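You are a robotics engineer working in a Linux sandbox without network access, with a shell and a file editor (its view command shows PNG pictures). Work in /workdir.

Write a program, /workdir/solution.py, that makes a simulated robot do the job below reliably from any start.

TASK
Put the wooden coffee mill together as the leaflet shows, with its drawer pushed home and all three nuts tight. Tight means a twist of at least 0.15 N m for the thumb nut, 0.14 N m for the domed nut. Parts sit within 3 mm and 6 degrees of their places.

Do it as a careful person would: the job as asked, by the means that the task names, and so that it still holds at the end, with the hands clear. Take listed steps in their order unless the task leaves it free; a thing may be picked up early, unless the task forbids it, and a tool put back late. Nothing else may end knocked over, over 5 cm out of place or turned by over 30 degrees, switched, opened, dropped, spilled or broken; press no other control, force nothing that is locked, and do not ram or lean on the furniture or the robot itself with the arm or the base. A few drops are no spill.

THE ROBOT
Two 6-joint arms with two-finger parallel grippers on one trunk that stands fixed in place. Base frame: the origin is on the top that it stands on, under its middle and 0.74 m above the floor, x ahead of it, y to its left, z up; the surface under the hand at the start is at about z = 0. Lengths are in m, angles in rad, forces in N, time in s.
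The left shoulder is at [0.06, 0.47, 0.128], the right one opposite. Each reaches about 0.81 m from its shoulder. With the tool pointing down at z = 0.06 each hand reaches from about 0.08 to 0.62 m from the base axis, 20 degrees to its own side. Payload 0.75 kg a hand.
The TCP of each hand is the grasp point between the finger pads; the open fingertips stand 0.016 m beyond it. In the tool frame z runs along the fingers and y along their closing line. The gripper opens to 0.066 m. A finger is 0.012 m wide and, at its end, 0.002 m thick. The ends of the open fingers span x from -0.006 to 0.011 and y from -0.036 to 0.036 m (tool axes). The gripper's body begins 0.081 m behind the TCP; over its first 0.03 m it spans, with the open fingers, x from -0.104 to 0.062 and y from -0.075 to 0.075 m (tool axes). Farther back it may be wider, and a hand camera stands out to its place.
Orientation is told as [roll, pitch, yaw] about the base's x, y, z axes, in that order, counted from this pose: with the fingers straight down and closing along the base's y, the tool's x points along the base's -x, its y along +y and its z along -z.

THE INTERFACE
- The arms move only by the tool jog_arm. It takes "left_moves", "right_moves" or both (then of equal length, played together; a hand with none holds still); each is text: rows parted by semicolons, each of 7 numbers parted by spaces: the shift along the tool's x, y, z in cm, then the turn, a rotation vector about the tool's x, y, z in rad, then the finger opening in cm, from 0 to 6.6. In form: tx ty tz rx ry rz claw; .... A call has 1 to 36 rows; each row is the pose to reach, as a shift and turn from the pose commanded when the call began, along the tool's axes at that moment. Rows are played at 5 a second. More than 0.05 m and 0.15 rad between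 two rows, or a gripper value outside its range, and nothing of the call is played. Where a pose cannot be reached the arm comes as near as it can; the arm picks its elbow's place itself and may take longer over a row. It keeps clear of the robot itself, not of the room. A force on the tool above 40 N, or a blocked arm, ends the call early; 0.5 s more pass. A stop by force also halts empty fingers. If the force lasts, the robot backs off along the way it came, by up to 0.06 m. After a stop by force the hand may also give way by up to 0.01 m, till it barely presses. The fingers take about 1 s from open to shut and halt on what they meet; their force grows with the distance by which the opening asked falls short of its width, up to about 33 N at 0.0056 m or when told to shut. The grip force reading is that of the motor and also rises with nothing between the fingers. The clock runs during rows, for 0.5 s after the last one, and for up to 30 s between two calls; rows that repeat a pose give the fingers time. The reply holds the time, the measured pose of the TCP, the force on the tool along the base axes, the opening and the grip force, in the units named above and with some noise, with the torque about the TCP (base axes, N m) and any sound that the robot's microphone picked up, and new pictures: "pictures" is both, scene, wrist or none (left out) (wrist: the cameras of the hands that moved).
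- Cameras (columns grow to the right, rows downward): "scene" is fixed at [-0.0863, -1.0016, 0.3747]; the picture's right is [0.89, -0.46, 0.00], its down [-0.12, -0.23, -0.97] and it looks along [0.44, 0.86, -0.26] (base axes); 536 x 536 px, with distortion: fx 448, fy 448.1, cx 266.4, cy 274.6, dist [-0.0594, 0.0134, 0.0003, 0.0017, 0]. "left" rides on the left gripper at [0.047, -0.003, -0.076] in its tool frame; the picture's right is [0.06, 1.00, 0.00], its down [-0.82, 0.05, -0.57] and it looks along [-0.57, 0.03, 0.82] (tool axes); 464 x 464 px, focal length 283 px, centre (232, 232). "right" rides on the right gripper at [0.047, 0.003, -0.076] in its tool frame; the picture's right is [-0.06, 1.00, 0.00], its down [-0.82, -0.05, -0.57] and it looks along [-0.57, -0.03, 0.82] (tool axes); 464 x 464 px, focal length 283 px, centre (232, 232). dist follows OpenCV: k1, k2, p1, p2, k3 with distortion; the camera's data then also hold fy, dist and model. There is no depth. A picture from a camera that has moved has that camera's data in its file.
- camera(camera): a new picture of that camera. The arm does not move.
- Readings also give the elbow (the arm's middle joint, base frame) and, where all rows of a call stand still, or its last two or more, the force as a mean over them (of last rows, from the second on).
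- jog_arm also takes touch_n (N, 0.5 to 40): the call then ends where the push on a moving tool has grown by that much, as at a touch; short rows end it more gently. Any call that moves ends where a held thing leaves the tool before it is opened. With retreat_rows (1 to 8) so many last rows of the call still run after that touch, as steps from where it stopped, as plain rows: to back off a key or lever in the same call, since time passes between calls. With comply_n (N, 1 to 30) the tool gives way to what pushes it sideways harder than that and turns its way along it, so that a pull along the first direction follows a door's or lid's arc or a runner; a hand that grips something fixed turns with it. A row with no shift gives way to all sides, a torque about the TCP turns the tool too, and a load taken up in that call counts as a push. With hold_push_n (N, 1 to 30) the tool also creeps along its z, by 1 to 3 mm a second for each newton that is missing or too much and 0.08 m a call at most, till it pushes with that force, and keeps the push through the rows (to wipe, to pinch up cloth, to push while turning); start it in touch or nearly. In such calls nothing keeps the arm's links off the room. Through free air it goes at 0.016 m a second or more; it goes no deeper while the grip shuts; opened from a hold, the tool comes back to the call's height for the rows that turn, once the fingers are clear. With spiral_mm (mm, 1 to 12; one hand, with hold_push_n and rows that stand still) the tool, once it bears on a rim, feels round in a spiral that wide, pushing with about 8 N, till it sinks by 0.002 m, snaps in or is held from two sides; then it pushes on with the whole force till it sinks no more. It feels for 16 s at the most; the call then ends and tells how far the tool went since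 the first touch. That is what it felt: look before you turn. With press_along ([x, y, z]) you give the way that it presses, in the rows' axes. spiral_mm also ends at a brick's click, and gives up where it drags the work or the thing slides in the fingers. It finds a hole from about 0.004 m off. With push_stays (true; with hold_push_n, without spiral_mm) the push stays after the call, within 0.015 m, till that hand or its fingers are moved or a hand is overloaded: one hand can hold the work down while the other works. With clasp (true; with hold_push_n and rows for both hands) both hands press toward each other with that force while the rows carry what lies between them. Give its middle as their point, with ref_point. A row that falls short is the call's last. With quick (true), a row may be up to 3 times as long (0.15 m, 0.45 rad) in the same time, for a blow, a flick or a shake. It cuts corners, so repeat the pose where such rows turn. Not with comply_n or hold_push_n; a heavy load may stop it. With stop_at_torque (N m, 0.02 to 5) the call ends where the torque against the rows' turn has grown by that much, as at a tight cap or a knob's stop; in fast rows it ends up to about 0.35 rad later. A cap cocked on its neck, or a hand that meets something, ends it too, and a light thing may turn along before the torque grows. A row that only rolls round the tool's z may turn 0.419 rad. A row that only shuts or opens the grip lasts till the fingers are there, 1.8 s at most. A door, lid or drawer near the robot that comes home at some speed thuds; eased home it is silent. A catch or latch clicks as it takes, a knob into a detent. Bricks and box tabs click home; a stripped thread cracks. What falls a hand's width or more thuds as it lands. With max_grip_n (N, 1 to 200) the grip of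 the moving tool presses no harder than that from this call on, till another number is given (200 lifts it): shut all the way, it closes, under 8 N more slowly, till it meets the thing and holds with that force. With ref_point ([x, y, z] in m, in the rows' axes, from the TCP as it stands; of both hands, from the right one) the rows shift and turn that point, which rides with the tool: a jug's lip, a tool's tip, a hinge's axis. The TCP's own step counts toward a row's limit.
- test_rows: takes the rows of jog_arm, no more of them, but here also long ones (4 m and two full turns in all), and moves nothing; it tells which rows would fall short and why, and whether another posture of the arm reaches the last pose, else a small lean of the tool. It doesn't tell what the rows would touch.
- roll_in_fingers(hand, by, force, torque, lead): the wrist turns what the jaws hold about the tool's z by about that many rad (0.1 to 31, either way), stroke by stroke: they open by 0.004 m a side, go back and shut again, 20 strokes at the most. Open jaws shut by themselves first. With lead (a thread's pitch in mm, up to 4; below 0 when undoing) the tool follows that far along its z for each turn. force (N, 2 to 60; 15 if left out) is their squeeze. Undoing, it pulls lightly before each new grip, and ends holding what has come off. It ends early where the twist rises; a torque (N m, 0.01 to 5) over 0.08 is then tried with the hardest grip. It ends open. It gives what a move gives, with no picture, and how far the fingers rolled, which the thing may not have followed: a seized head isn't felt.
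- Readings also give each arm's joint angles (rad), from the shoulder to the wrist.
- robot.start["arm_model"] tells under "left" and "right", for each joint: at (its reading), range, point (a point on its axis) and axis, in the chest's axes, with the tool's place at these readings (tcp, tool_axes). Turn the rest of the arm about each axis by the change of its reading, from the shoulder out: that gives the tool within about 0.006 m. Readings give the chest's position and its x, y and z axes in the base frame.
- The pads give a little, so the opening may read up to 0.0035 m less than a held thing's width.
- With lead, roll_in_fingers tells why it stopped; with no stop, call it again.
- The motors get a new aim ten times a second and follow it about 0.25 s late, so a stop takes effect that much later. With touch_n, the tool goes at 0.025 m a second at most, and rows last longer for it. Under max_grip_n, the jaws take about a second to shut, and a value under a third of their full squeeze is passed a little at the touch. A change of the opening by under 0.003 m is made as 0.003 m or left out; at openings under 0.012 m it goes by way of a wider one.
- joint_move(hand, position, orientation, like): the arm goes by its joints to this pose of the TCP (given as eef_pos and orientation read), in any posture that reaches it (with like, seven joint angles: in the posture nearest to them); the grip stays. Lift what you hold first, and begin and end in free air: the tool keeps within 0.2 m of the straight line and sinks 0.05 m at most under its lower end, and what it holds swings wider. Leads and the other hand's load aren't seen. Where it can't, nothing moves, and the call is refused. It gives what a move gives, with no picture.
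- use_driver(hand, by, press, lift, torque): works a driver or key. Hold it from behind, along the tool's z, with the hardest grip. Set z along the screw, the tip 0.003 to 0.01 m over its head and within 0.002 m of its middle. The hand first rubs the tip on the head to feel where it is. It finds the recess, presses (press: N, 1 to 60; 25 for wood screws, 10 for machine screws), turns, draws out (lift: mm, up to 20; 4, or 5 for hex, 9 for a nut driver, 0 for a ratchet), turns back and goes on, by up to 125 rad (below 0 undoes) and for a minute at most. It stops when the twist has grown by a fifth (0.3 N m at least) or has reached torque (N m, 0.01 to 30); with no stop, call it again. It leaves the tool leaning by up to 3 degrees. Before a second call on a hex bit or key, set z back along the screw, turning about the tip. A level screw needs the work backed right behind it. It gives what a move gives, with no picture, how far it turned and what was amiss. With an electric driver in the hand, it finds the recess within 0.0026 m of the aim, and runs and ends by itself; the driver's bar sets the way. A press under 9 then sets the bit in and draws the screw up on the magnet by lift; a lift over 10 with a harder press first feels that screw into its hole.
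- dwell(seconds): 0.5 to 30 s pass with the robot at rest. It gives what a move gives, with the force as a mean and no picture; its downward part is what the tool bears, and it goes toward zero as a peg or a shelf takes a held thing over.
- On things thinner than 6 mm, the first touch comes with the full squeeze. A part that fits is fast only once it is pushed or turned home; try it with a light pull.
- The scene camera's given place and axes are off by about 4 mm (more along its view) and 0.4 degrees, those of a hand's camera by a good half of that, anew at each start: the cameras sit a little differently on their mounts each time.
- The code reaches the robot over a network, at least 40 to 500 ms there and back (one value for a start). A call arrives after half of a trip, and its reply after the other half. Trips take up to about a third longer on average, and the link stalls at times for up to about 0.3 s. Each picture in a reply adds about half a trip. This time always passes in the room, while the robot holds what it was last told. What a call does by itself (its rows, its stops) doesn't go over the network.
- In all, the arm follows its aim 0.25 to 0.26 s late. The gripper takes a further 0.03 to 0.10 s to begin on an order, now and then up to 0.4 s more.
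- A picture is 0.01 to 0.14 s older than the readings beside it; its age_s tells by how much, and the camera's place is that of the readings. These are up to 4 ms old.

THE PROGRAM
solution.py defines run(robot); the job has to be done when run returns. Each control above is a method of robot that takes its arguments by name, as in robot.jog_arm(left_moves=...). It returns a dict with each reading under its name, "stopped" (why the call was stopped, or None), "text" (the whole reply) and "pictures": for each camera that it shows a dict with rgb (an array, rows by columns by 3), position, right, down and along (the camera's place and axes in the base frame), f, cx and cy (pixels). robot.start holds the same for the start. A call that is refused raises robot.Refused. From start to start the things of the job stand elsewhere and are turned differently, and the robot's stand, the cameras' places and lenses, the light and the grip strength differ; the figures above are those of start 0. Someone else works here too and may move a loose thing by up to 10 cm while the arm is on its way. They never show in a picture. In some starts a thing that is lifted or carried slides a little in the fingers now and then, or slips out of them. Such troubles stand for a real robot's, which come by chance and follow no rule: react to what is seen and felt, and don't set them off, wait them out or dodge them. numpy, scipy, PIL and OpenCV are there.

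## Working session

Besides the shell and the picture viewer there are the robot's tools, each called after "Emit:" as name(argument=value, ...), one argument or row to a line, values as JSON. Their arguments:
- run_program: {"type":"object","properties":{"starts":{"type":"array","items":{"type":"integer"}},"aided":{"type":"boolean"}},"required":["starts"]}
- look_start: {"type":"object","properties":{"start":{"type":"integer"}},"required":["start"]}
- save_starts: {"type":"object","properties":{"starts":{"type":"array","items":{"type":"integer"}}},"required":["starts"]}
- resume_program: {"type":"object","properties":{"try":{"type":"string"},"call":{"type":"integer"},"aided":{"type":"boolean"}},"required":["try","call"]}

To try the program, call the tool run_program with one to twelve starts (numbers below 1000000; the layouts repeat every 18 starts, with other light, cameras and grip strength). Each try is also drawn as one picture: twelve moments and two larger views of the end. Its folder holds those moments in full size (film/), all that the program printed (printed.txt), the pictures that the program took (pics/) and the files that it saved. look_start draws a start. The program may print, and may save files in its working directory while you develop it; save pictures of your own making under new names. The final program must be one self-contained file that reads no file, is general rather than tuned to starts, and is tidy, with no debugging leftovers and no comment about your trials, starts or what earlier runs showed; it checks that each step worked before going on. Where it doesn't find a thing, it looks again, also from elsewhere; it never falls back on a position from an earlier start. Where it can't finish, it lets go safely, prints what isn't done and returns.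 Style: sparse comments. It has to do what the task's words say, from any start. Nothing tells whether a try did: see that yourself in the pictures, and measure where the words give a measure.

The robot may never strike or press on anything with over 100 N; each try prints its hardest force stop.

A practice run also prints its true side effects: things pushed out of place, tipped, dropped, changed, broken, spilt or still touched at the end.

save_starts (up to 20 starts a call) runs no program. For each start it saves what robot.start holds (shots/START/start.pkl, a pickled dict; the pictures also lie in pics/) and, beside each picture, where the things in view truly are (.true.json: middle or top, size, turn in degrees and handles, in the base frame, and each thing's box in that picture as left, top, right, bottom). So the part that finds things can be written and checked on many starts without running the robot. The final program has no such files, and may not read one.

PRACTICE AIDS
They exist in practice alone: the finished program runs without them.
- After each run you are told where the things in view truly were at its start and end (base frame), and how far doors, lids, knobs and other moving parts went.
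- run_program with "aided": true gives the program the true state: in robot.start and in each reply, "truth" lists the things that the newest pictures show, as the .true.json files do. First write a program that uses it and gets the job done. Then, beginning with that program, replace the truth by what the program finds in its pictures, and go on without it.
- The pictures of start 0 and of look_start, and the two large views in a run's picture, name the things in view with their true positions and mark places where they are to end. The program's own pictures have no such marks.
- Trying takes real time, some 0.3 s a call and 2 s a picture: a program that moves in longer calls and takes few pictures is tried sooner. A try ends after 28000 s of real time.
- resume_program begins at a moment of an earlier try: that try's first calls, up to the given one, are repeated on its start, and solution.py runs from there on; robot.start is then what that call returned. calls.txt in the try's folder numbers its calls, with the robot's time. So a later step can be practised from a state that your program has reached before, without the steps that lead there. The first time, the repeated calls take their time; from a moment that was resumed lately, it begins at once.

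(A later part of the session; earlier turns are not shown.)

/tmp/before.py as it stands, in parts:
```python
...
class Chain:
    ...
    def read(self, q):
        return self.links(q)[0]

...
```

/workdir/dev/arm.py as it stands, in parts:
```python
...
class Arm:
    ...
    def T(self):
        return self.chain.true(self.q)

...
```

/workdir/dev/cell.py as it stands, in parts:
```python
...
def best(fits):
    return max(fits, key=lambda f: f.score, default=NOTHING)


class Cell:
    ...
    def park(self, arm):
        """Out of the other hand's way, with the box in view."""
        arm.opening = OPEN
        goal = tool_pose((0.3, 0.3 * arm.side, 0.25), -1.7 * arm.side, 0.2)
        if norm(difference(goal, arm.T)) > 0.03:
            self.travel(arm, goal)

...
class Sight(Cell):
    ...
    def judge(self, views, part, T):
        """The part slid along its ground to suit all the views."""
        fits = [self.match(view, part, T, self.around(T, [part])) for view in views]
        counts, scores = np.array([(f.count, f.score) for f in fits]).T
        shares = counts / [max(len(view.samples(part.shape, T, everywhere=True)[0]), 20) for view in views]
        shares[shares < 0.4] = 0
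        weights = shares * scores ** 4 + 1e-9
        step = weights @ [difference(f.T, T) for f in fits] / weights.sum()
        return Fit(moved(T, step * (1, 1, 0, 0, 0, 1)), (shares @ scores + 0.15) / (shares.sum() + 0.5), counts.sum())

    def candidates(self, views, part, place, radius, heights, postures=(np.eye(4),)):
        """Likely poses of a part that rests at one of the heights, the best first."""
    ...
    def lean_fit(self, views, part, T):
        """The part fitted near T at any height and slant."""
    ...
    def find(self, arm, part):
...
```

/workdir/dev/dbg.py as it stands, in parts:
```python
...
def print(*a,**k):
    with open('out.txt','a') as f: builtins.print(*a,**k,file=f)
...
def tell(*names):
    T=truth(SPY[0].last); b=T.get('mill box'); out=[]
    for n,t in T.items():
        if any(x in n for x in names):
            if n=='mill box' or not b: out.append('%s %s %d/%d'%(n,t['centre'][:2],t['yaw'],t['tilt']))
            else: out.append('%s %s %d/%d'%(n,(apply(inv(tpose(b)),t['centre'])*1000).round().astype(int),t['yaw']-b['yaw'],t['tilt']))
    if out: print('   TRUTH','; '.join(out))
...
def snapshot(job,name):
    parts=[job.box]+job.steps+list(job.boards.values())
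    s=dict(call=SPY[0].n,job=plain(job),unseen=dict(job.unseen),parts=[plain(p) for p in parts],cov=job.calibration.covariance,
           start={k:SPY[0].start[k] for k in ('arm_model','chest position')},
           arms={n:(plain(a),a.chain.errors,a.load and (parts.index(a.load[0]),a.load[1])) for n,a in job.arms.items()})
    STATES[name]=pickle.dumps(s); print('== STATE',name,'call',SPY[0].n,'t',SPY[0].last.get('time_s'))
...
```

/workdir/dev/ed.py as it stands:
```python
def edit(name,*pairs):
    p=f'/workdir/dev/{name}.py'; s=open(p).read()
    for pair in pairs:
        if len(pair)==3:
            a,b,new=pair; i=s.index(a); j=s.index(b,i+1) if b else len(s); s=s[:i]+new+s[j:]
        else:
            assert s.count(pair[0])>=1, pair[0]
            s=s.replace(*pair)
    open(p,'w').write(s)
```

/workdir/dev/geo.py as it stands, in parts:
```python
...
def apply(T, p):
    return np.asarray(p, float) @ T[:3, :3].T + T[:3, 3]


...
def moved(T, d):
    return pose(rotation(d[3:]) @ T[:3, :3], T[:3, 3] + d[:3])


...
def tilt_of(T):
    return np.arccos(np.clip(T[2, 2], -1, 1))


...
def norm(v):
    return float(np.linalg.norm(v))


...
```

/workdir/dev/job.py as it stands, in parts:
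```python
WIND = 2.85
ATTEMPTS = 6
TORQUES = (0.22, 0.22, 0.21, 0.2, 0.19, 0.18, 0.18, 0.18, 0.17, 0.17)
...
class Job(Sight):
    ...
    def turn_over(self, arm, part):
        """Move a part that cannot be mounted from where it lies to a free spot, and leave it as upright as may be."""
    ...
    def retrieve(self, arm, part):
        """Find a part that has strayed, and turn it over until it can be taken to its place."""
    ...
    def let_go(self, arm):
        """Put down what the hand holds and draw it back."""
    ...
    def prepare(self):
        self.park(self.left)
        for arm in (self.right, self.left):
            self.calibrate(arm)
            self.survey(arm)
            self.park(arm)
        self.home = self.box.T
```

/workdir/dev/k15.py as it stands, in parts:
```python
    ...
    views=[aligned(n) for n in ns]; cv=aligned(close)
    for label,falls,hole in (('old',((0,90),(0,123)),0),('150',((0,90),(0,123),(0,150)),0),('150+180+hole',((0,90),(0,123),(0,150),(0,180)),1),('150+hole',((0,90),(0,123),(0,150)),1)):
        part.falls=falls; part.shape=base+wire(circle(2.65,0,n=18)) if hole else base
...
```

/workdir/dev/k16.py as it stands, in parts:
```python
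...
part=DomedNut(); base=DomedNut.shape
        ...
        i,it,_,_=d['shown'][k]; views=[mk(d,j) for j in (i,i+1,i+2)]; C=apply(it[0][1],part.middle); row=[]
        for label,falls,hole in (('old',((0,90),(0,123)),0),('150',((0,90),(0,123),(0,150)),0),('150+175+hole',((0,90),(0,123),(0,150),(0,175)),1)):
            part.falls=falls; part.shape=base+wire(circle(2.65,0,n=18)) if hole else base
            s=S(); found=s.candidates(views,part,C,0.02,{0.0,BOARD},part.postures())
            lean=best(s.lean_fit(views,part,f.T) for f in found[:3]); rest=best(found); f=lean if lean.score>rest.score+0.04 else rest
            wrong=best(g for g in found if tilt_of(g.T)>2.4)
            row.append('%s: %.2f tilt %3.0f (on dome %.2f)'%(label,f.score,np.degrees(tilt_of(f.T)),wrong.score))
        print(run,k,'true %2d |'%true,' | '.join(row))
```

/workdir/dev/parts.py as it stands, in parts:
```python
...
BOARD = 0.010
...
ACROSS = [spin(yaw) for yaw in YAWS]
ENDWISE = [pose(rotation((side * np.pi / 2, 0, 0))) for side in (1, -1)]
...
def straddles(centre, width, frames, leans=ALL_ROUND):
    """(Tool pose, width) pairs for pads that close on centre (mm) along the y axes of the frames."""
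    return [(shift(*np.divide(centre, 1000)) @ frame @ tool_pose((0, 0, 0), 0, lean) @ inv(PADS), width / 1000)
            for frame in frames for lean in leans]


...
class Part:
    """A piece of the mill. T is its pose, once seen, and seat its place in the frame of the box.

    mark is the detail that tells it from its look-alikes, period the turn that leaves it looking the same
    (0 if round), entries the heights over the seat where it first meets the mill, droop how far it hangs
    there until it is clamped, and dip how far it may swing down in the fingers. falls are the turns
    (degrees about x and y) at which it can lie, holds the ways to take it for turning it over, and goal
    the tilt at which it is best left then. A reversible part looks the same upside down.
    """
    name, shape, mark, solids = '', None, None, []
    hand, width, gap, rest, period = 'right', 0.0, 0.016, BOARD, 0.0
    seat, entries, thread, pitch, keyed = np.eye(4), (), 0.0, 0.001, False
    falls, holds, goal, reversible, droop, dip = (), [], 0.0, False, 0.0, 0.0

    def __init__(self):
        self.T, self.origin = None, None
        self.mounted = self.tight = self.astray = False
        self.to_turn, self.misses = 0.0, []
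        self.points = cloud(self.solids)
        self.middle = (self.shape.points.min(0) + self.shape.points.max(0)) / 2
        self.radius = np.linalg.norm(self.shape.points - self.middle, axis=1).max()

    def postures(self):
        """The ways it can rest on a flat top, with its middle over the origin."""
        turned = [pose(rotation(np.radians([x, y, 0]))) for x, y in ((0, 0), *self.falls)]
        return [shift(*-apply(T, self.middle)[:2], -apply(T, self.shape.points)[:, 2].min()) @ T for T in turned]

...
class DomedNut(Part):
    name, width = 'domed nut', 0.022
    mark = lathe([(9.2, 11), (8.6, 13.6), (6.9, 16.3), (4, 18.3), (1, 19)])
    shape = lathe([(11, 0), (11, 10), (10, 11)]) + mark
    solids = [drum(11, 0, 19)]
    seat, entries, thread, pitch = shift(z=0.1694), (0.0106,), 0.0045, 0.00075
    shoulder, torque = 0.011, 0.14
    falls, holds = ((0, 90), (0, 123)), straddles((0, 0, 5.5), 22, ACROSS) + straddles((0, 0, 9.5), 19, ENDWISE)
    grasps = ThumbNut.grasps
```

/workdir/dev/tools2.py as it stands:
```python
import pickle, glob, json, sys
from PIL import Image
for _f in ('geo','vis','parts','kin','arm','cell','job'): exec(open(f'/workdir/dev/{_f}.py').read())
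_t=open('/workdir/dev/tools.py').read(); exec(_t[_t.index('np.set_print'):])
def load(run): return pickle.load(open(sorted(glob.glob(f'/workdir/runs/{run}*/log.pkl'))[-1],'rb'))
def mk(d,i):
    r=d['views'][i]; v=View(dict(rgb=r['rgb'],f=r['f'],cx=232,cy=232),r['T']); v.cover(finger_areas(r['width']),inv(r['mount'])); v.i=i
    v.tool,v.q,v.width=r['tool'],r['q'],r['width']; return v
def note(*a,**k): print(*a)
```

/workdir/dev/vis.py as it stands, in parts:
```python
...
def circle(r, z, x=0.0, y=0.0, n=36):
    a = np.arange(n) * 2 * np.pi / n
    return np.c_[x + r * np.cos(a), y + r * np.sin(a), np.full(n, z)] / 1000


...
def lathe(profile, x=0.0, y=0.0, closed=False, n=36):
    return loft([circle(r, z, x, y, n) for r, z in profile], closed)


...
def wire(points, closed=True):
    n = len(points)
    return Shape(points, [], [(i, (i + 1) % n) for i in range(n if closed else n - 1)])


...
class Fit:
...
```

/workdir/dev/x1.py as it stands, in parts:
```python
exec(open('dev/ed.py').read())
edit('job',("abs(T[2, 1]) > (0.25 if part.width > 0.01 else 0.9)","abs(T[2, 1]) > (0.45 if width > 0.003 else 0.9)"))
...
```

```bash
cd /workdir; export OMP_NUM_THREADS=1; python3 - <<'E'
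s=open('dev/k16.py').read()
s=s.replace("(('old',((0,90),(0,123)),0),('150',((0,90),(0,123),(0,150)),0),('150+175+hole',((0,90),(0,123),(0,150),(0,175)),1))","(('old+hole',((0,90),(0,123)),1),('150+hole',((0,90),(0,123),(0,150)),1))")
s=s.replace("if hole else base\n","if hole else base; part.mark=DomedNut.mark+wire(circle(2.65,0,n=18))\n")
s=s.replace("(on dome %.2f)'%(label,f.score,np.degrees(tilt_of(f.T)),wrong.score)","(on dome %.2f, lean %.2f at %.0f)'%(label,f.score,np.degrees(tilt_of(f.T)),wrong.score,lean.score,np.degrees(tilt_of(lean.T)))")
open('dev/k17.py','w').write(s)
s=open('dev/k15.py').read()
s=s.replace("(('old',((0,90),(0,123)),0),('150',((0,90),(0,123),(0,150)),0),('150+180+hole',((0,90),(0,123),(0,150),(0,180)),1),('150+hole',((0,90),(0,123),(0,150)),1))","(('old+hole',((0,90),(0,123)),1),('150+hole',((0,90),(0,123),(0,150)),1))")
s=s.replace("if hole else base\n","if hole else base; part.mark=DomedNut.mark+wire(circle(2.65,0,n=18))\n").replace("part.shape=base\n","part.shape=base; part.mark=DomedNut.mark\n")
open('dev/k18.py','w').write(s)
E
python3 dev/k17.py; python3 dev/k18.py
```

```text
043_start110 108 true  0 | old+hole: 0.66 tilt   0 (on dome 0.00, lean 0.65 at 0) | 150+hole: 0.66 tilt   0 (on dome 0.47, lean 0.65 at 0)
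045_start135 160 true 90 | old+hole: 0.56 tilt  90 (on dome 0.00, lean 0.59 at 86) | 150+hole: 0.56 tilt  90 (on dome 0.44, lean 0.59 at 86)
045_start135 161 true 90 | old+hole: 0.56 tilt  90 (on dome 0.00, lean 0.60 at 87) | 150+hole: 0.56 tilt  90 (on dome 0.45, lean 0.60 at 87)
045_start135 165 true  0 | old+hole: 0.55 tilt   0 (on dome 0.00, lean 0.54 at 5) | 150+hole: 0.55 tilt   0 (on dome 0.49, lean 0.56 at 176)
046_start136 202 true  0 | old+hole: 0.59 tilt   0 (on dome 0.00, lean 0.58 at 0) | 150+hole: 0.59 tilt   0 (on dome 0.44, lean 0.58 at 0)
046_start136 206 true  0 | old+hole: 0.61 tilt   0 (on dome 0.00, lean 0.60 at 3) | 150+hole: 0.61 tilt   0 (on dome 0.48, lean 0.60 at 3)
046_start137 177 true  0 | old+hole: 0.65 tilt   0 (on dome 0.00, lean 0.65 at 1) | 150+hole: 0.65 tilt   0 (on dome 0.48, lean 0.65 at 1)
046_start137 181 true  0 | old+hole: 0.64 tilt   0 (on dome 0.00, lean 0.64 at 1) | 150+hole: 0.64 tilt   0 (on dome 0.50, lean 0.64 at 1)
781 old+hole      rest 0.49 tilt 90, lean 0.48 tilt 128 axis [ 1.   -0.06  0.  ] z 21.0 close 0.45
781 150+hole      rest 0.66 tilt 150, lean 0.65 tilt 148 axis [-0.39  0.32 -0.87] z 19.6 close 0.70
794 old+hole      rest 0.53 tilt 90, lean 0.51 tilt 92 axis [ 0.96 -0.28  0.  ] z 21.0 close 0.46
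794 150+hole      rest 0.68 tilt 150, lean 0.62 tilt 146 axis [-0.38  0.33 -0.87] z 19.6 close 0.67
806 old+hole      rest 0.50 tilt 123, lean 0.51 tilt 127 axis [ 0.81 -0.23 -0.54] z 19.5 close 0.37
806 150+hole      rest 0.68 tilt 150, lean 0.59 tilt 158 axis [-0.38  0.32 -0.87] z 19.6 close 0.69
818 old+hole      rest 0.49 tilt 123, lean 0.46 tilt 105 axis [ 0.81 -0.22 -0.54] z 19.5 close 0.31
818 150+hole      rest 0.69 tilt 150, lean 0.68 tilt 151 axis [-0.38  0.33 -0.87] z 19.6 close 0.70
831 old+hole      rest 0.48 tilt 123, lean 0.47 tilt 66 axis [ 0.84  0.01 -0.54] z 19.5 close 0.30
831 150+hole      rest 0.68 tilt 150, lean 0.67 tilt 151 axis [-0.38  0.33 -0.87] z 19.6 close 0.76
```

```bash
cd /workdir; cp dev/parts.py dev/parts_v9.py; cp dev/job.py dev/job_v9.py; python3 - <<'E'
exec(open('dev/ed.py').read())
edit('parts',("    mark = lathe([(9.2, 11), (8.6, 13.6), (6.9, 16.3), (4, 18.3), (1, 19)])\n","    mark = lathe([(9.2, 11), (8.6, 13.6), (6.9, 16.3), (4, 18.3), (1, 19)]) + wire(circle(2.65, 0, n=18))\n"),
("    falls, holds = ((0, 90), (0, 123)), straddles((0, 0, 5.5), 22, ACROSS) + straddles((0, 0, 9.5), 19, ENDWISE)\n","    falls = (0, 90), (0, 123), (0, 150)\n    holds = straddles((0, 0, 5.5), 22, ACROSS) + straddles((0, 0, 9.5), 19, ENDWISE)\n"))
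edit('job',("ATTEMPTS = 6","ATTEMPTS = 8"))
E
cat > dev/m18.py <<'E'
def main(job,robot):
    job.prepare(); snapshot(job,'cal')
    arm,nut=job.right,job.dome
    def tries(f,n=4):
        for _ in range(n):
            try: return f()
            except Trouble as t: print('Trouble',t); tell('domed nut'); job.let_go(arm)
    def seek(): job.find(arm,nut); tell('domed nut')
    tries(seek)
    for goal in (2.65,3.05):
        nut.goal=goal
        for _ in range(3):
            if tilt_of(nut.T)>2.4: break
            tries(lambda:(job.turn_over(arm,nut)),1); tries(seek)
        print('RECOVER'); nut.goal=0.0; nut.misses=[]
        tries(lambda:job.retrieve(arm,nut),7); tell('domed nut')
    job.park(arm)
E
./b m18
```

```text
ok 2288 lines
```

Emit:
run_program(
  starts=[297,135,137],
  aided=true,
)

```text
start 297: the program ran to its end; ended at 837 s after 295 calls; force stops 0; side effects: none; picture: runs/072_start297/film.png
truly, at the start (base frame, m): mill box middle [0.226, -0.077, 0.077], turned -65.0 degrees; grounds drawer middle [0.28, 0.3, 0.031], turned -94.0 degrees; burr ring middle [0.397, 0.307, 0.027], turned -94.0 degrees; burr shaft middle [0.375, 0.208, 0.075], turned -94.0 degrees; brass hopper middle [0.241, 0.168, 0.027], turned -94.0 degrees; shaft bridge middle [0.417, -0.332, 0.026], turned -82.0 degrees; notched collar middle [0.311, -0.438, 0.015], turned -82.0 degrees; mill crank middle [0.339, -0.337, 0.04], turned -82.0 degrees; domed nut middle [0.244, -0.397, 0.02], turned -82.0 degrees; thumb nut middle [0.237, -0.277, 0.016], turned -82.0 degrees; thumb nut middle [0.246, -0.336, 0.016], turned -82.0 degrees; mill fittings board middle [0.328, -0.345, 0.011], turned -82.0 degrees; box mill leaflet middle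 [0.62, -0.388, 0.133], turned -87.0 degrees; mill parts board middle [0.316, 0.232, 0.012], turned -94.0 degrees
truly, at the end (base frame, m): mill box middle [0.226, -0.077, 0.077], turned -65.0 degrees; grounds drawer middle [0.28, 0.3, 0.031], turned -94.0 degrees; burr ring middle [0.397, 0.307, 0.027], turned -94.0 degrees; burr shaft middle [0.375, 0.208, 0.075], turned -94.0 degrees; brass hopper middle [0.241, 0.168, 0.027], turned -94.0 degrees; shaft bridge middle [0.417, -0.332, 0.026], turned -82.0 degrees; notched collar middle [0.31, -0.438, 0.015], turned -82.0 degrees; mill crank middle [0.339, -0.337, 0.04], turned -82.0 degrees; domed nut middle [0.271, -0.387, 0.02], turned -42.0 degrees; thumb nut middle [0.237, -0.277, 0.016], turned -82.0 degrees; thumb nut middle [0.246, -0.336, 0.016], turned -82.0 degrees; mill fittings board middle [0.328, -0.345, 0.011], turned -82.0 degrees; mill parts board middle [0.316, 0.232, 0.012], turned -94.0 degrees; box mill leaflet middle [0.62, -0.388, 0.133], turned -87.0 degrees

start 135: the program ran to its end; ended at 629 s after 230 calls; force stops 0; side effects: none; picture: runs/072_start135/film.png
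truly, at the start (base frame, m): mill box middle [0.226, -0.077, 0.077], turned -65.0 degrees; grounds drawer middle [0.28, 0.3, 0.031], turned -94.0 degrees; burr ring middle [0.397, 0.307, 0.027], turned -94.0 degrees; burr shaft middle [0.375, 0.208, 0.075], turned -94.0 degrees; brass hopper middle [0.241, 0.168, 0.027], turned -94.0 degrees; shaft bridge middle [0.417, -0.332, 0.026], turned -82.0 degrees; notched collar middle [0.311, -0.438, 0.015], turned -82.0 degrees; mill crank middle [0.339, -0.337, 0.04], turned -82.0 degrees; domed nut middle [0.244, -0.397, 0.02], turned -82.0 degrees; thumb nut middle [0.237, -0.277, 0.016], turned -82.0 degrees; thumb nut middle [0.246, -0.336, 0.016], turned -82.0 degrees; mill fittings board middle [0.328, -0.345, 0.011], turned -82.0 degrees; mill parts board middle [0.316, 0.232, 0.012], turned -94.0 degrees; box mill leaflet middle [0.62, -0.388, 0.133], turned -87.0 degrees
truly, at the end (base frame, m): mill box middle [0.226, -0.077, 0.077], turned -65.0 degrees; grounds drawer middle [0.28, 0.3, 0.031], turned -94.0 degrees; burr ring middle [0.397, 0.307, 0.027], turned -94.0 degrees; burr shaft middle [0.375, 0.208, 0.075], turned -94.0 degrees; brass hopper middle [0.241, 0.168, 0.027], turned -94.0 degrees; shaft bridge middle [0.417, -0.332, 0.026], turned -82.0 degrees; notched collar middle [0.311, -0.438, 0.015], turned -82.0 degrees; mill crank middle [0.339, -0.337, 0.04], turned -82.0 degrees; domed nut middle [0.272, -0.388, 0.02], turned -24.0 degrees; thumb nut middle [0.237, -0.277, 0.016], turned -82.0 degrees; thumb nut middle [0.246, -0.336, 0.016], turned -82.0 degrees; mill fittings board middle [0.328, -0.345, 0.011], turned -82.0 degrees; mill parts board middle [0.316, 0.232, 0.012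], turned -94.0 degrees; box mill leaflet middle [0.62, -0.388, 0.133], turned -87.0 degrees

start 137: the program ran to its end; ended at 816 s after 299 calls; force stops 0; side effects: none; picture: runs/072_start137/film.png
truly, at the start (base frame, m): mill box middle [0.271, -0.033, 0.077], turned -71.0 degrees; grounds drawer middle [0.276, 0.304, 0.031], turned -90.0 degrees; burr ring middle [0.392, 0.319, 0.027], turned -90.0 degrees; burr shaft middle [0.376, 0.219, 0.075], turned -90.0 degrees; brass hopper middle [0.246, 0.169, 0.027], turned -90.0 degrees; shaft bridge middle [0.418, -0.334, 0.026], turned -86.0 degrees; notched collar middle [0.305, -0.433, 0.015], turned -86.0 degrees; mill crank middle [0.34, -0.334, 0.04], turned -86.0 degrees; domed nut middle [0.241, -0.387, 0.02], turned -86.0 degrees; thumb nut middle [0.243, -0.267, 0.016], turned -86.0 degrees; thumb nut middle [0.247, -0.327, 0.016], turned -86.0 degrees; mill parts board middle [0.316, 0.239, 0.012], turned -90.0 degrees; mill fittings board middle [0.328, -0.341, 0.011], turned -86.0 degrees; box mill leaflet middle [0.623, -0.385, 0.133], turned -85.0 degrees
truly, at the end (base frame, m): mill box middle [0.271, -0.033, 0.077], turned -71.0 degrees; grounds drawer middle [0.276, 0.304, 0.031], turned -90.0 degrees; burr ring middle [0.392, 0.319, 0.027], turned -90.0 degrees; burr shaft middle [0.376, 0.219, 0.075], turned -90.0 degrees; brass hopper middle [0.246, 0.169, 0.027], turned -90.0 degrees; shaft bridge middle [0.418, -0.334, 0.026], turned -86.0 degrees; notched collar middle [0.305, -0.433, 0.015], turned -86.0 degrees; mill crank middle [0.34, -0.334, 0.04], turned -86.0 degrees; domed nut middle [0.37, -0.413, 0.02], turned 4.0 degrees; thumb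 nut middle [0.243, -0.267, 0.016], turned -86.0 degrees; thumb nut middle [0.247, -0.327, 0.016], turned -86.0 degrees; mill fittings board middle [0.328, -0.341, 0.011], turned -86.0 degrees; mill parts board middle [0.316, 0.239, 0.012], turned -90.0 degrees; box mill leaflet middle [0.623, -0.385, 0.133], turned -85.0 degrees
```

```bash
cd /workdir; cp dev/final_070.py solution.py; ./o 072 | grep -v "survey\|cal \|settled\|load\|mill box" | cut -c1-150
```

```text
## /workdir/runs/072_start135/out.txt
[69] inspect domed nut 3 0.54/0.53 306.0 tilt 0 [ 246. -396. 20.]
 TRUTH domed nut [ 298 -119 20] -17/0
[69] turn over domed nut cost 1.95 width 0.022 tilts [ 0. 95.] leans [40. 55.] [ 0.2704 -0.377 0.0218]
[71] refind domed nut 0.48 [-1.7 -0.8 -0.4 0. ]
[73] refind domed nut 0.48 [ 0.1 0.3 -0. 0. ]
[79] closed [-0.3 -1.5 1.7] width 0.0207 33.3
[97] inspect domed nut 3 0.57/0.59 230.0 tilt 90 [ 275. -384. 21.]
 TRUTH domed nut [299 -88 21] 89/90
[97] turn over domed nut cost 0.45 width 0.022 tilts [ 90. 150.] leans [40. 20.] [ 0.2748 -0.3809 0.0278]
[106] closed [ 0.3 -0.5 -0.6] width 0.0207 33.0
[121] inspect domed nut 3 0.63/0.66 219.0 tilt 150 [ 275. -387. 20.]
 TRUTH domed nut [302 -89 20] 74/148
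RECOVER
[127] inspect domed nut 3 0.63/0.63 218.0 tilt 150 [ 275. -387. 20.]
[127] turn over domed nut cost 1.54 width 0.022 tilts [150. 55.] leans [50. 45.] [ 0.2573 -0.3816 0.019 ]
[140] closed [-1.1 -0.3 1.2] width 0.0207 33.0
[156] inspect domed nut 3 0.51/0.52 300.0 tilt 0 [ 259. -374. 20.]
[164] scan domed nut [ 0.265 -0.3873] 0.58 0.57 0.55 0.55 0.54
[170] inspect domed nut 3 0.54/0.53 322.0 tilt 0 [ 259. -374. 20.]
[170] plan domed nut cost 0.64 yaw [30. 70.] lean 0.0
 TRUTH domed nut [283 -99 20] 29/0
[170] turn over domed nut cost 2.37 width 0.022 tilts [ 0. 95.] leans [40. 55.] [ 0.2704 -0.377 0.0218]
[179] closed [-1.4 -1.6 1.1] width 0.0207 32.9
[195] inspect domed nut 3 0.57/0.56 232.0 tilt 90 [ 276. -386. 21.]
 TRUTH domed nut [300 -88 21] 89/90
[195] turn over domed nut cost 0.55 width 0.022 tilts [ 90. 175.] leans [40. 45.] [ 0.2747 -0.385 0.029 ]
[207] closed [-0.6 1. 0. ] width 0.0207 33.5
[223] inspect domed nut 3 0.42/0.66 200.0 tilt 173 [ 273. -388. 20.]
 TRUTH domed nut [301 -90 20] 41/180
RECOVER
[229] inspect domed nut 3 0.42/0.53 300.0 tilt 3 [ 274. -388. 28.]
[229] plan domed nut cost 0.00 yaw [28. 70.] lean 0.0
 TRUTH domed nut [301 -90 20] 41/180
## /workdir/runs/072_start137/out.txt
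[71] inspect domed nut 3 0.63/0.62 309.0 tilt 0 [ 243. -389. 20.]
 TRUTH domed nut [ 325 -144 20] -15/0
[71] turn over domed nut cost 1.95 width 0.022 tilts [ 0. 95.] leans [40. 55.] [ 0.267 -0.3738 0.0218]
[85] closed [0.1 1. 0.5] width 0.0206 32.7
[100] inspect domed nut 3 0.66/0.68 219.0 tilt 90 [ 264. -381. 21.]
 TRUTH domed nut [ 325 -120 21] 89/90
[100] turn over domed nut cost 0.44 width 0.022 tilts [ 90. 150.] leans [40. 20.] [ 0.2698 -0.378 0.0278]
[111] closed [ 1. -1.1 0.5] width 0.0206 33.0
[125] inspect domed nut 3 0.68/0.72 216.0 tilt 148 [ 270. -384. 19.]
 TRUTH domed nut [ 329 -116 20] 66/148
RECOVER
[131] inspect domed nut 3 0.67/0.71 219.0 tilt 148 [ 270. -384. 20.]
[131] turn over domed nut cost 1.48 width 0.022 tilts [148. 45.] leans [58. 45.] [ 0.2531 -0.3783 0.0177]
[143] closed [0.1 0.1 0. ] width 0.0205 32.6
[158] inspect domed nut 3 0.66/0.66 298.0 tilt 0 [ 256. -374. 20.]
[158] plan domed nut cost 0.64 yaw [30. 64.] lean 0.0
 TRUTH domed nut [ 315 -125 20] 50/0
[158] turn over domed nut cost 2.36 width 0.022 tilts [ 0. 95.] leans [40. 55.] [ 0.267 -0.3738 0.0218]
[171] closed [-0.8 -0.2 0.2] width 0.0205 32.3
[186] inspect domed nut 3 0.69/0.70 215.0 tilt 90 [ 273. -381. 21.]
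 TRUTH domed nut [ 327 -113 21] 91/90
[186] turn over domed nut cost 0.54 width 0.022 tilts [ 90. 175.] leans [40. 45.] [ 0.271 -0.3829 0.029 ]
[197] closed [ 0.1 -0.3 -0.2] width 0.0205 33.2
[215] inspect domed nut 3 0.43/0.57 299.0 tilt 1 [ 272. -382. 28.]
 TRUTH domed nut [ 328 -113 20] -23/180
[215] turn over domed nut cost 1.94 width 0.022 tilts [ 1. 95.] leans [39. 55.] [ 0.267 -0.3738 0.0218]
[217] refind domed nut 0.31 [-0.3 0.2 -0.2 -0. ]
Trouble the domed nut is not where it was
 TRUTH domed nut [ 328 -113 20] -23/180
[224] inspect domed nut 3 0.46/0.77 199.0 tilt 174 [ 272. -382. 19.]
 TRUTH domed nut [ 328 -113 20] -23/180
RECOVER
[230] inspect domed nut 3 0.48/0.48 236.0 tilt 90 [ 271. -383. 21.]
[238] scan domed nut [ 0.2723 -0.382 ] 0.62 0.60 0.60 0.59 0.58
[244] inspect domed nut 3 0.45/0.71 215.0 tilt 179 [ 272. -382. 19.]
[244] turn over domed nut cost 2.03 width 0.022 tilts [179. 85.] leans [40. 55.] [ 0.3652 -0.4201 0.021 ]
[253] closed [-0.6 -0.8 1.7] width 0.0206 33.1
[271] inspect domed nut 3 0.62/0.63 217.0 tilt 90 [ 371. -410. 21.]
[271] turn over domed nut cost 1.42 width 0.022 tilts [90. 25.] leans [18. 55.] [ 0.3697 -0.417 0.0146]
[280] closed [-0.7 1.7 -0.5] width 0.0207 32.7
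[298] inspect domed nut 3 0.71/0.67 292.0 tilt 0 [ 372. -416. 20.]
[298] plan domed nut cost 0.67 yaw [-15. 64.] lean 0.0
 TRUTH domed nut [392 -30 20] 75/0
## /workdir/runs/072_start297/out.txt
[69] inspect domed nut 3 0.60/0.60 307.0 tilt 0 [ 246. -396. 20.]
 TRUTH domed nut [ 298 -119 20] -17/0
[69] turn over domed nut cost 1.95 width 0.022 tilts [ 0. 95.] leans [40. 55.] [ 0.2694 -0.3768 0.0218]
[78] closed [-0.3 0.6 1. ] width 0.0208 22.1
[92] inspect domed nut 3 0.66/0.65 234.0 tilt 90 [ 265. -388. 21.]
 TRUTH domed nut [297 -98 21] 89/90
[92] turn over domed nut cost 0.45 width 0.022 tilts [ 90. 150.] leans [40. 20.] [ 0.2738 -0.3807 0.0278]
[103] closed [ 0.6 -0.2 -0.3] width 0.0208 22.3
[117] inspect domed nut 3 0.67/0.69 220.0 tilt 150 [ 274. -386. 20.]
 TRUTH domed nut [300 -89 20] 30/148
RECOVER
[123] inspect domed nut 3 0.67/0.69 219.0 tilt 150 [ 274. -386. 20.]
[123] turn over domed nut cost 1.54 width 0.022 tilts [150. 55.] leans [50. 45.] [ 0.2563 -0.3813 0.019 ]
[133] closed [-0.2 -0.3 -0.5] width 0.0211 22.4
[147] inspect domed nut 3 0.63/0.61 301.0 tilt 0 [ 262. -377. 20.]
[147] plan domed nut cost 0.64 yaw [30. 70.] lean 0.0
 TRUTH domed nut [287 -96 20] 59/0
[147] turn over domed nut cost 2.38 width 0.022 tilts [ 0. 95.] leans [40. 55.] [ 0.2694 -0.3768 0.0218]
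[157] closed [ 0.4 -0.8 0.4] width 0.0208 21.5
[173] inspect domed nut 3 0.65/0.65 232.0 tilt 90 [ 274. -384. 21.]
 TRUTH domed nut [299 -88 21] 89/90
[173] turn over domed nut cost 0.55 width 0.022 tilts [ 90. 175.] leans [40. 45.] [ 0.2738 -0.3847 0.029 ]
[182] closed [-1. 0.6 0.2] width 0.0208 21.5
[199] inspect domed nut 3 0.44/0.43 241.0 tilt 90 [ 272. -387. 21.]
[207] scan domed nut [ 0.2739 -0.3847] 0.60 0.54 0.52 0.51 0.50
[213] inspect domed nut 3 0.44/0.44 266.0 tilt 90 [ 271. -387. 21.]
[219] inspect domed nut 3 0.40/0.43 169.0 tilt 123 [226. -82. 104.]
[227] scan domed nut [ 0.32 -0.33] 0.49 0.47 0.47 0.46 0.46
[233] inspect domed nut 3 0.43/0.42 123.0 tilt 123 [ 349. -287. 9.]
[239] inspect domed nut 3 0.42/0.46 99.0 tilt 123 [ 340. -293. 19.]
[247] scan domed nut [ 0.1283 -0.1553] 0.44 0.43 0.42 0.41 0.41
[253] inspect domed nut 3 0.34/0.34 242.0 tilt 123 [ 184. -154. 19.]
[259] inspect domed nut 3 0.41/0.31 155.0 tilt 90 [156. -46. 21.]
[267] scan domed nut [ 0.3783 -0.1553] 0.44 0.41 0.39 0.37 0.37
Trouble the domed nut is not to be seen
 TRUTH domed nut [300 -90 20] 23/180
[276] scan domed nut [ 0.32 -0.33] 0.52 0.49 0.48 0.45 0.44
[282] inspect domed nut 3 0.39/0.39 140.0 tilt 90 [ 326. -299. 11.]
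[288] inspect domed nut 3 0.43/0.68 212.0 tilt 180 [ 273. -386. 19.]
 TRUTH domed nut [300 -90 20] 23/180
RECOVER
[294] inspect domed nut 3 0.46/0.57 302.0 tilt 1 [ 273. -386. 28.]
[294] plan domed nut cost 0.00 yaw [20. 70.] lean 0.0
 TRUTH domed nut [300 -90 20] 23/180
```

```bash
cd /workdir; export OMP_NUM_THREADS=1; cat > dev/k19.py <<'E'
exec(open('/workdir/dev/tools2.py').read())
class S(Sight):
    def __init__(s): pass
    def around(s,T,skip=()): return []
    def vacant(s,part,T): return True
part=DomedNut()
for run in ('043_start110','045_start135','046_start136','046_start137','072_start135','072_start137','072_start297'):
    d=load(run)
    for k,(i,it,_,tag) in enumerate(d['shown']):
        if tag!='inspect' or it[0][0]!='DomedNut': continue
        t=[t for j in (i,i+1,i+2) for t in d['views'][j]['truth'] or [] if t['name']=='domed nut']
        C=apply(it[0][1],part.middle)
        if not t or norm(np.array(t[0]['centre'][:2])-C[:2])>0.006 or t[0]['centre'][2]>0.04: continue
        views=[mk(d,j) for j in (i,i+1,i+2)]; row=[]
        for label,falls in (('150',((0,90),(0,123),(0,150))),('148+180',((0,90),(0,123),(0,148),(0,180)))):
            part.falls=falls
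            s=S(); found=s.candidates(views,part,C,0.02,{0.0,BOARD},part.postures())
            lean=best(s.lean_fit(views,part,f.T) for f in found[:3]); rest=best(found); f=lean if lean.score>rest.score+0.04 else rest
            wrong=best(g for g in found+[lean] if abs(np.degrees(tilt_of(g.T))-t[0]['tilt'])>20)
            ok=abs(np.degrees(tilt_of(f.T))-t[0]['tilt'])<15
            row.append('%s: %.2f tilt %3.0f %s (rival %.2f at %3.0f)'%(label,f.score,np.degrees(tilt_of(f.T)),'ok   ' if ok else 'WRONG',wrong.score,np.degrees(tilt_of(wrong.T))))
        print(run,'%3d'%k,'true %3d |'%t[0]['tilt'],' | '.join(row),flush=True)
E
python3 dev/k19.py
```

```text
045_start135 160 true  90 | 150: 0.56 tilt  90 ok    (rival 0.45 at 123) | 148+180: 0.56 tilt  90 ok    (rival 0.47 at 180)
045_start135 161 true  90 | 150: 0.56 tilt  90 ok    (rival 0.45 at 150) | 148+180: 0.56 tilt  90 ok    (rival 0.49 at 180)
045_start135 165 true   0 | 150: 0.55 tilt   0 ok    (rival 0.56 at 176) | 148+180: 0.55 tilt   0 ok    (rival 0.56 at 176)
046_start136 202 true   0 | 150: 0.59 tilt   0 ok    (rival 0.46 at  90) | 148+180: 0.59 tilt   0 ok    (rival 0.46 at  90)
046_start136 206 true   0 | 150: 0.61 tilt   0 ok    (rival 0.50 at  90) | 148+180: 0.61 tilt   0 ok    (rival 0.51 at 180)
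046_start137 177 true   0 | 150: 0.65 tilt   0 ok    (rival 0.53 at  90) | 148+180: 0.65 tilt   0 ok    (rival 0.58 at 180)
046_start137 181 true   0 | 150: 0.64 tilt   0 ok    (rival 0.53 at  90) | 148+180: 0.64 tilt   0 ok    (rival 0.59 at 180)
072_start135   0 true   0 | 150: 0.54 tilt   0 ok    (rival 0.49 at 150) | 148+180: 0.55 tilt 180 WRONG (rival 0.55 at 180)
072_start135   4 true  90 | 150: 0.58 tilt  90 ok    (rival 0.45 at 123) | 148+180: 0.58 tilt  90 ok    (rival 0.45 at 123)
072_start135   8 true 148 | 150: 0.63 tilt 150 ok    (rival 0.45 at 123) | 148+180: 0.64 tilt 148 ok    (rival 0.45 at 123)
072_start135   9 true 148 | 150: 0.63 tilt 150 ok    (rival 0.44 at 123) | 148+180: 0.63 tilt 148 ok    (rival 0.44 at 123)
072_start135  13 true   0 | 150: 0.52 tilt   0 ok    (rival 0.48 at 123) | 148+180: 0.54 tilt 180 WRONG (rival 0.54 at 180)
072_start135  14 true   0 | 150: 0.54 tilt   0 ok    (rival 0.46 at 150) | 148+180: 0.54 tilt   0 ok    (rival 0.54 at 176)
072_start135  18 true  90 | 150: 0.56 tilt  90 ok    (rival 0.47 at 150) | 148+180: 0.56 tilt  90 ok    (rival 0.47 at 148)
072_start135  22 true 180 | 150: 0.67 tilt 173 ok    (rival 0.41 at 123) | 148+180: 0.66 tilt 173 ok    (rival 0.41 at 123)
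072_start135  23 true 180 | 150: 0.66 tilt 174 ok    (rival 0.41 at  90) | 148+180: 0.66 tilt 173 ok    (rival 0.41 at  90)
072_start137   0 true   0 | 150: 0.63 tilt   0 ok    (rival 0.54 at  90) | 148+180: 0.63 tilt   0 ok    (rival 0.59 at 180)
072_start137   4 true  90 | 150: 0.66 tilt  90 ok    (rival 0.58 at 150) | 148+180: 0.66 tilt  90 ok    (rival 0.55 at 148)
072_start137   8 true 148 | 150: 0.72 tilt 148 ok    (rival 0.47 at 123) | 148+180: 0.67 tilt 148 ok    (rival 0.47 at 123)
072_start137   9 true 148 | 150: 0.71 tilt 148 ok    (rival 0.49 at  90) | 148+180: 0.67 tilt 148 ok    (rival 0.49 at  90)
072_start137  13 true   0 | 150: 0.66 tilt   0 ok    (rival 0.54 at  90) | 148+180: 0.66 tilt   0 ok    (rival 0.57 at 180)
072_start137  17 true  90 | 150: 0.70 tilt  90 ok    (rival 0.55 at 150) | 148+180: 0.70 tilt  90 ok    (rival 0.55 at 148)
072_start137  21 true 180 | 150: 0.78 tilt 174 ok    (rival 0.45 at  90) | 148+180: 0.77 tilt 173 ok    (rival 0.45 at  90)
072_start137  23 true 180 | 150: 0.78 tilt 173 ok    (rival 0.47 at  90) | 148+180: 0.77 tilt 174 ok    (rival 0.47 at  90)
072_start137  24 true 180 | 150: 0.47 tilt  90 WRONG (rival 0.47 at  90) | 148+180: 0.77 tilt 174 ok    (rival 0.47 at  90)
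072_start137  25 true 180 | 150: 0.46 tilt  90 WRONG (rival 0.46 at  90) | 148+180: 0.71 tilt 180 ok    (rival 0.46 at  90)
072_start137  29 true  90 | 150: 0.63 tilt  90 ok    (rival 0.52 at 123) | 148+180: 0.63 tilt  90 ok    (rival 0.53 at 180)
072_start137  33 true   0 | 150: 0.71 tilt   0 ok    (rival 0.52 at  90) | 148+180: 0.71 tilt   0 ok    (rival 0.52 at  90)
072_start297   0 true   0 | 150: 0.61 tilt   0 ok    (rival 0.54 at  90) | 148+180: 0.61 tilt   0 ok    (rival 0.57 at 180)
072_start297   4 true  90 | 150: 0.66 tilt  90 ok    (rival 0.48 at 150) | 148+180: 0.66 tilt  90 ok    (rival 0.51 at 180)
072_start297   8 true 148 | 150: 0.67 tilt 150 ok    (rival 0.47 at 123) | 148+180: 0.69 tilt 148 ok    (rival 0.48 at 180)
072_start297   9 true 148 | 150: 0.67 tilt 150 ok    (rival 0.47 at 123) | 148+180: 0.69 tilt 148 ok    (rival 0.47 at 123)
072_start297  13 true   0 | 150: 0.63 tilt   0 ok    (rival 0.53 at  90) | 148+180: 0.63 tilt   0 ok    (rival 0.57 at 180)
072_start297  17 true  90 | 150: 0.65 tilt  90 ok    (rival 0.50 at 150) | 148+180: 0.65 tilt  90 ok    (rival 0.51 at 148)
072_start297  21 true 180 | 150: 0.44 tilt  90 WRONG (rival 0.44 at  90) | 148+180: 0.74 tilt 173 ok    (rival 0.44 at  90)
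072_start297  22 true 180 | 150: 0.67 tilt 180 ok    (rival 0.45 at  90) | 148+180: 0.72 tilt 175 ok    (rival 0.45 at  90)
072_start297  30 true 180 | 150: 0.68 tilt 180 ok    (rival 0.43 at  90) | 148+180: 0.68 tilt 180 ok    (rival 0.43 at  90)
072_start297  31 true 180 | 150: 0.73 tilt 174 ok    (rival 0.45 at  90) | 148+180: 0.73 tilt 173 ok    (rival 0.45 at  90)
```

```bash
cd /workdir; export OMP_NUM_THREADS=1; python3 - <<'E'
exec(open('dev/ed.py').read())
edit('parts',("    falls = (0, 90), (0, 123), (0, 150)\n","    falls, headstand = ((0, 90), (0, 123), (0, 148), (0, 180)), 0.1\n"),
("    the tilt at which it is best left then. A reversible part looks the same upside down.\n","    the tilt at which it is best left then. A reversible part looks the same upside down; of one that looks\n    nearly so, a sighting upside down has to score better by headstand.\n"),
("    falls, holds, goal, reversible, droop, dip = (), [], 0.0, False, 0.0, 0.0\n","    falls, holds, goal, reversible, headstand, droop, dip = (), [], 0.0, False, 0.0, 0.0, 0.0\n"))
edit('cell',("        return Fit(moved(T, step * (1, 1, 0, 0, 0, 1)), (shares @ scores + 0.15) / (shares.sum() + 0.5), counts.sum())\n",
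"        score = (shares @ scores + 0.15) / (shares.sum() + 0.5) - part.headstand * (T[2, 2] < -0.94)\n        return Fit(moved(T, step * (1, 1, 0, 0, 0, 1)), score, counts.sum())\n"))
s=open('dev/k19.py').read().replace("(('150',((0,90),(0,123),(0,150))),('148+180',((0,90),(0,123),(0,148),(0,180))))","(('new',DomedNut.falls),)")
open('dev/k19.py','w').write(s)
E
python3 dev/k19.py
```

```text
045_start135 160 true  90 | new: 0.56 tilt  90 ok    (rival 0.46 at 148)
045_start135 161 true  90 | new: 0.56 tilt  90 ok    (rival 0.47 at 148)
045_start135 165 true   0 | new: 0.55 tilt   0 ok    (rival 0.48 at 123)
046_start136 202 true   0 | new: 0.59 tilt   0 ok    (rival 0.46 at  90)
046_start136 206 true   0 | new: 0.61 tilt   0 ok    (rival 0.50 at  90)
046_start137 177 true   0 | new: 0.65 tilt   0 ok    (rival 0.53 at  90)
046_start137 181 true   0 | new: 0.64 tilt   0 ok    (rival 0.53 at  90)
072_start135   0 true   0 | new: 0.54 tilt   0 ok    (rival 0.49 at 148)
072_start135   4 true  90 | new: 0.58 tilt  90 ok    (rival 0.45 at 123)
072_start135   8 true 148 | new: 0.64 tilt 148 ok    (rival 0.45 at 123)
072_start135   9 true 148 | new: 0.63 tilt 148 ok    (rival 0.44 at 123)
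072_start135  13 true   0 | new: 0.52 tilt   0 ok    (rival 0.48 at 123)
072_start135  14 true   0 | new: 0.54 tilt   0 ok    (rival 0.46 at 148)
072_start135  18 true  90 | new: 0.56 tilt  90 ok    (rival 0.47 at 148)
072_start135  22 true 180 | new: 0.56 tilt 173 ok    (rival 0.41 at 123)
072_start135  23 true 180 | new: 0.56 tilt 173 ok    (rival 0.41 at  90)
072_start137   0 true   0 | new: 0.63 tilt   0 ok    (rival 0.54 at  90)
072_start137   4 true  90 | new: 0.66 tilt  90 ok    (rival 0.55 at 148)
072_start137   8 true 148 | new: 0.67 tilt 148 ok    (rival 0.47 at 123)
072_start137   9 true 148 | new: 0.67 tilt 148 ok    (rival 0.49 at  90)
072_start137  13 true   0 | new: 0.66 tilt   0 ok    (rival 0.54 at  90)
072_start137  17 true  90 | new: 0.70 tilt  90 ok    (rival 0.55 at 148)
072_start137  21 true 180 | new: 0.67 tilt 173 ok    (rival 0.45 at  90)
072_start137  23 true 180 | new: 0.67 tilt 174 ok    (rival 0.47 at  90)
072_start137  24 true 180 | new: 0.67 tilt 174 ok    (rival 0.47 at  90)
072_start137  25 true 180 | new: 0.61 tilt 180 ok    (rival 0.46 at  90)
072_start137  29 true  90 | new: 0.63 tilt  90 ok    (rival 0.53 at 148)
072_start137  33 true   0 | new: 0.71 tilt   0 ok    (rival 0.52 at  90)
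072_start297   0 true   0 | new: 0.61 tilt   0 ok    (rival 0.54 at  90)
072_start297   4 true  90 | new: 0.66 tilt  90 ok    (rival 0.49 at 148)
072_start297   8 true 148 | new: 0.69 tilt 148 ok    (rival 0.47 at 123)
072_start297   9 true 148 | new: 0.69 tilt 148 ok    (rival 0.47 at 123)
072_start297  13 true   0 | new: 0.63 tilt   0 ok    (rival 0.53 at  90)
072_start297  17 true  90 | new: 0.65 tilt  90 ok    (rival 0.51 at 148)
072_start297  21 true 180 | new: 0.64 tilt 173 ok    (rival 0.44 at  90)
072_start297  22 true 180 | new: 0.62 tilt 175 ok    (rival 0.45 at  90)
072_start297  30 true 180 | new: 0.58 tilt 180 ok    (rival 0.43 at  90)
072_start297  31 true 180 | new: 0.63 tilt 173 ok    (rival 0.45 at  90)
```

```bash
cd /workdir; ./f; diff dev/final_070.py solution.py; cp solution.py dev/final_073.py; awk 'length>120' solution.py | wc -l
```

```text
ok 2188 lines
465c465,466
<     the tilt at which it is best left then. A reversible part looks the same upside down.
---
>     the tilt at which it is best left then. A reversible part looks the same upside down; of one that looks
>     nearly so, a sighting upside down has to score better by headstand.
470c471
<     falls, holds, goal, reversible, droop, dip = (), [], 0.0, False, 0.0, 0.0
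---
>     falls, holds, goal, reversible, headstand, droop, dip = (), [], 0.0, False, 0.0, 0.0, 0.0
656c657
<     mark = lathe([(9.2, 11), (8.6, 13.6), (6.9, 16.3), (4, 18.3), (1, 19)])
---
>     mark = lathe([(9.2, 11), (8.6, 13.6), (6.9, 16.3), (4, 18.3), (1, 19)]) + wire(circle(2.65, 0, n=18))
661c662,663
<     falls, holds = ((0, 90), (0, 123)), straddles((0, 0, 5.5), 22, ACROSS) + straddles((0, 0, 9.5), 19, ENDWISE)
---
>     falls, headstand = ((0, 90), (0, 123), (0, 148), (0, 180)), 0.1
>     holds = straddles((0, 0, 5.5), 22, ACROSS) + straddles((0, 0, 9.5), 19, ENDWISE)
1192c1194,1195
<         return Fit(moved(T, step * (1, 1, 0, 0, 0, 1)), (shares @ scores + 0.15) / (shares.sum() + 0.5), counts.sum())
---
>         score = (shares @ scores + 0.15) / (shares.sum() + 0.5) - part.headstand * (T[2, 2] < -0.94)
>         return Fit(moved(T, step * (1, 1, 0, 0, 0, 1)), score, counts.sum())
1399c1402
< ATTEMPTS = 6
---
> ATTEMPTS = 8
0
```

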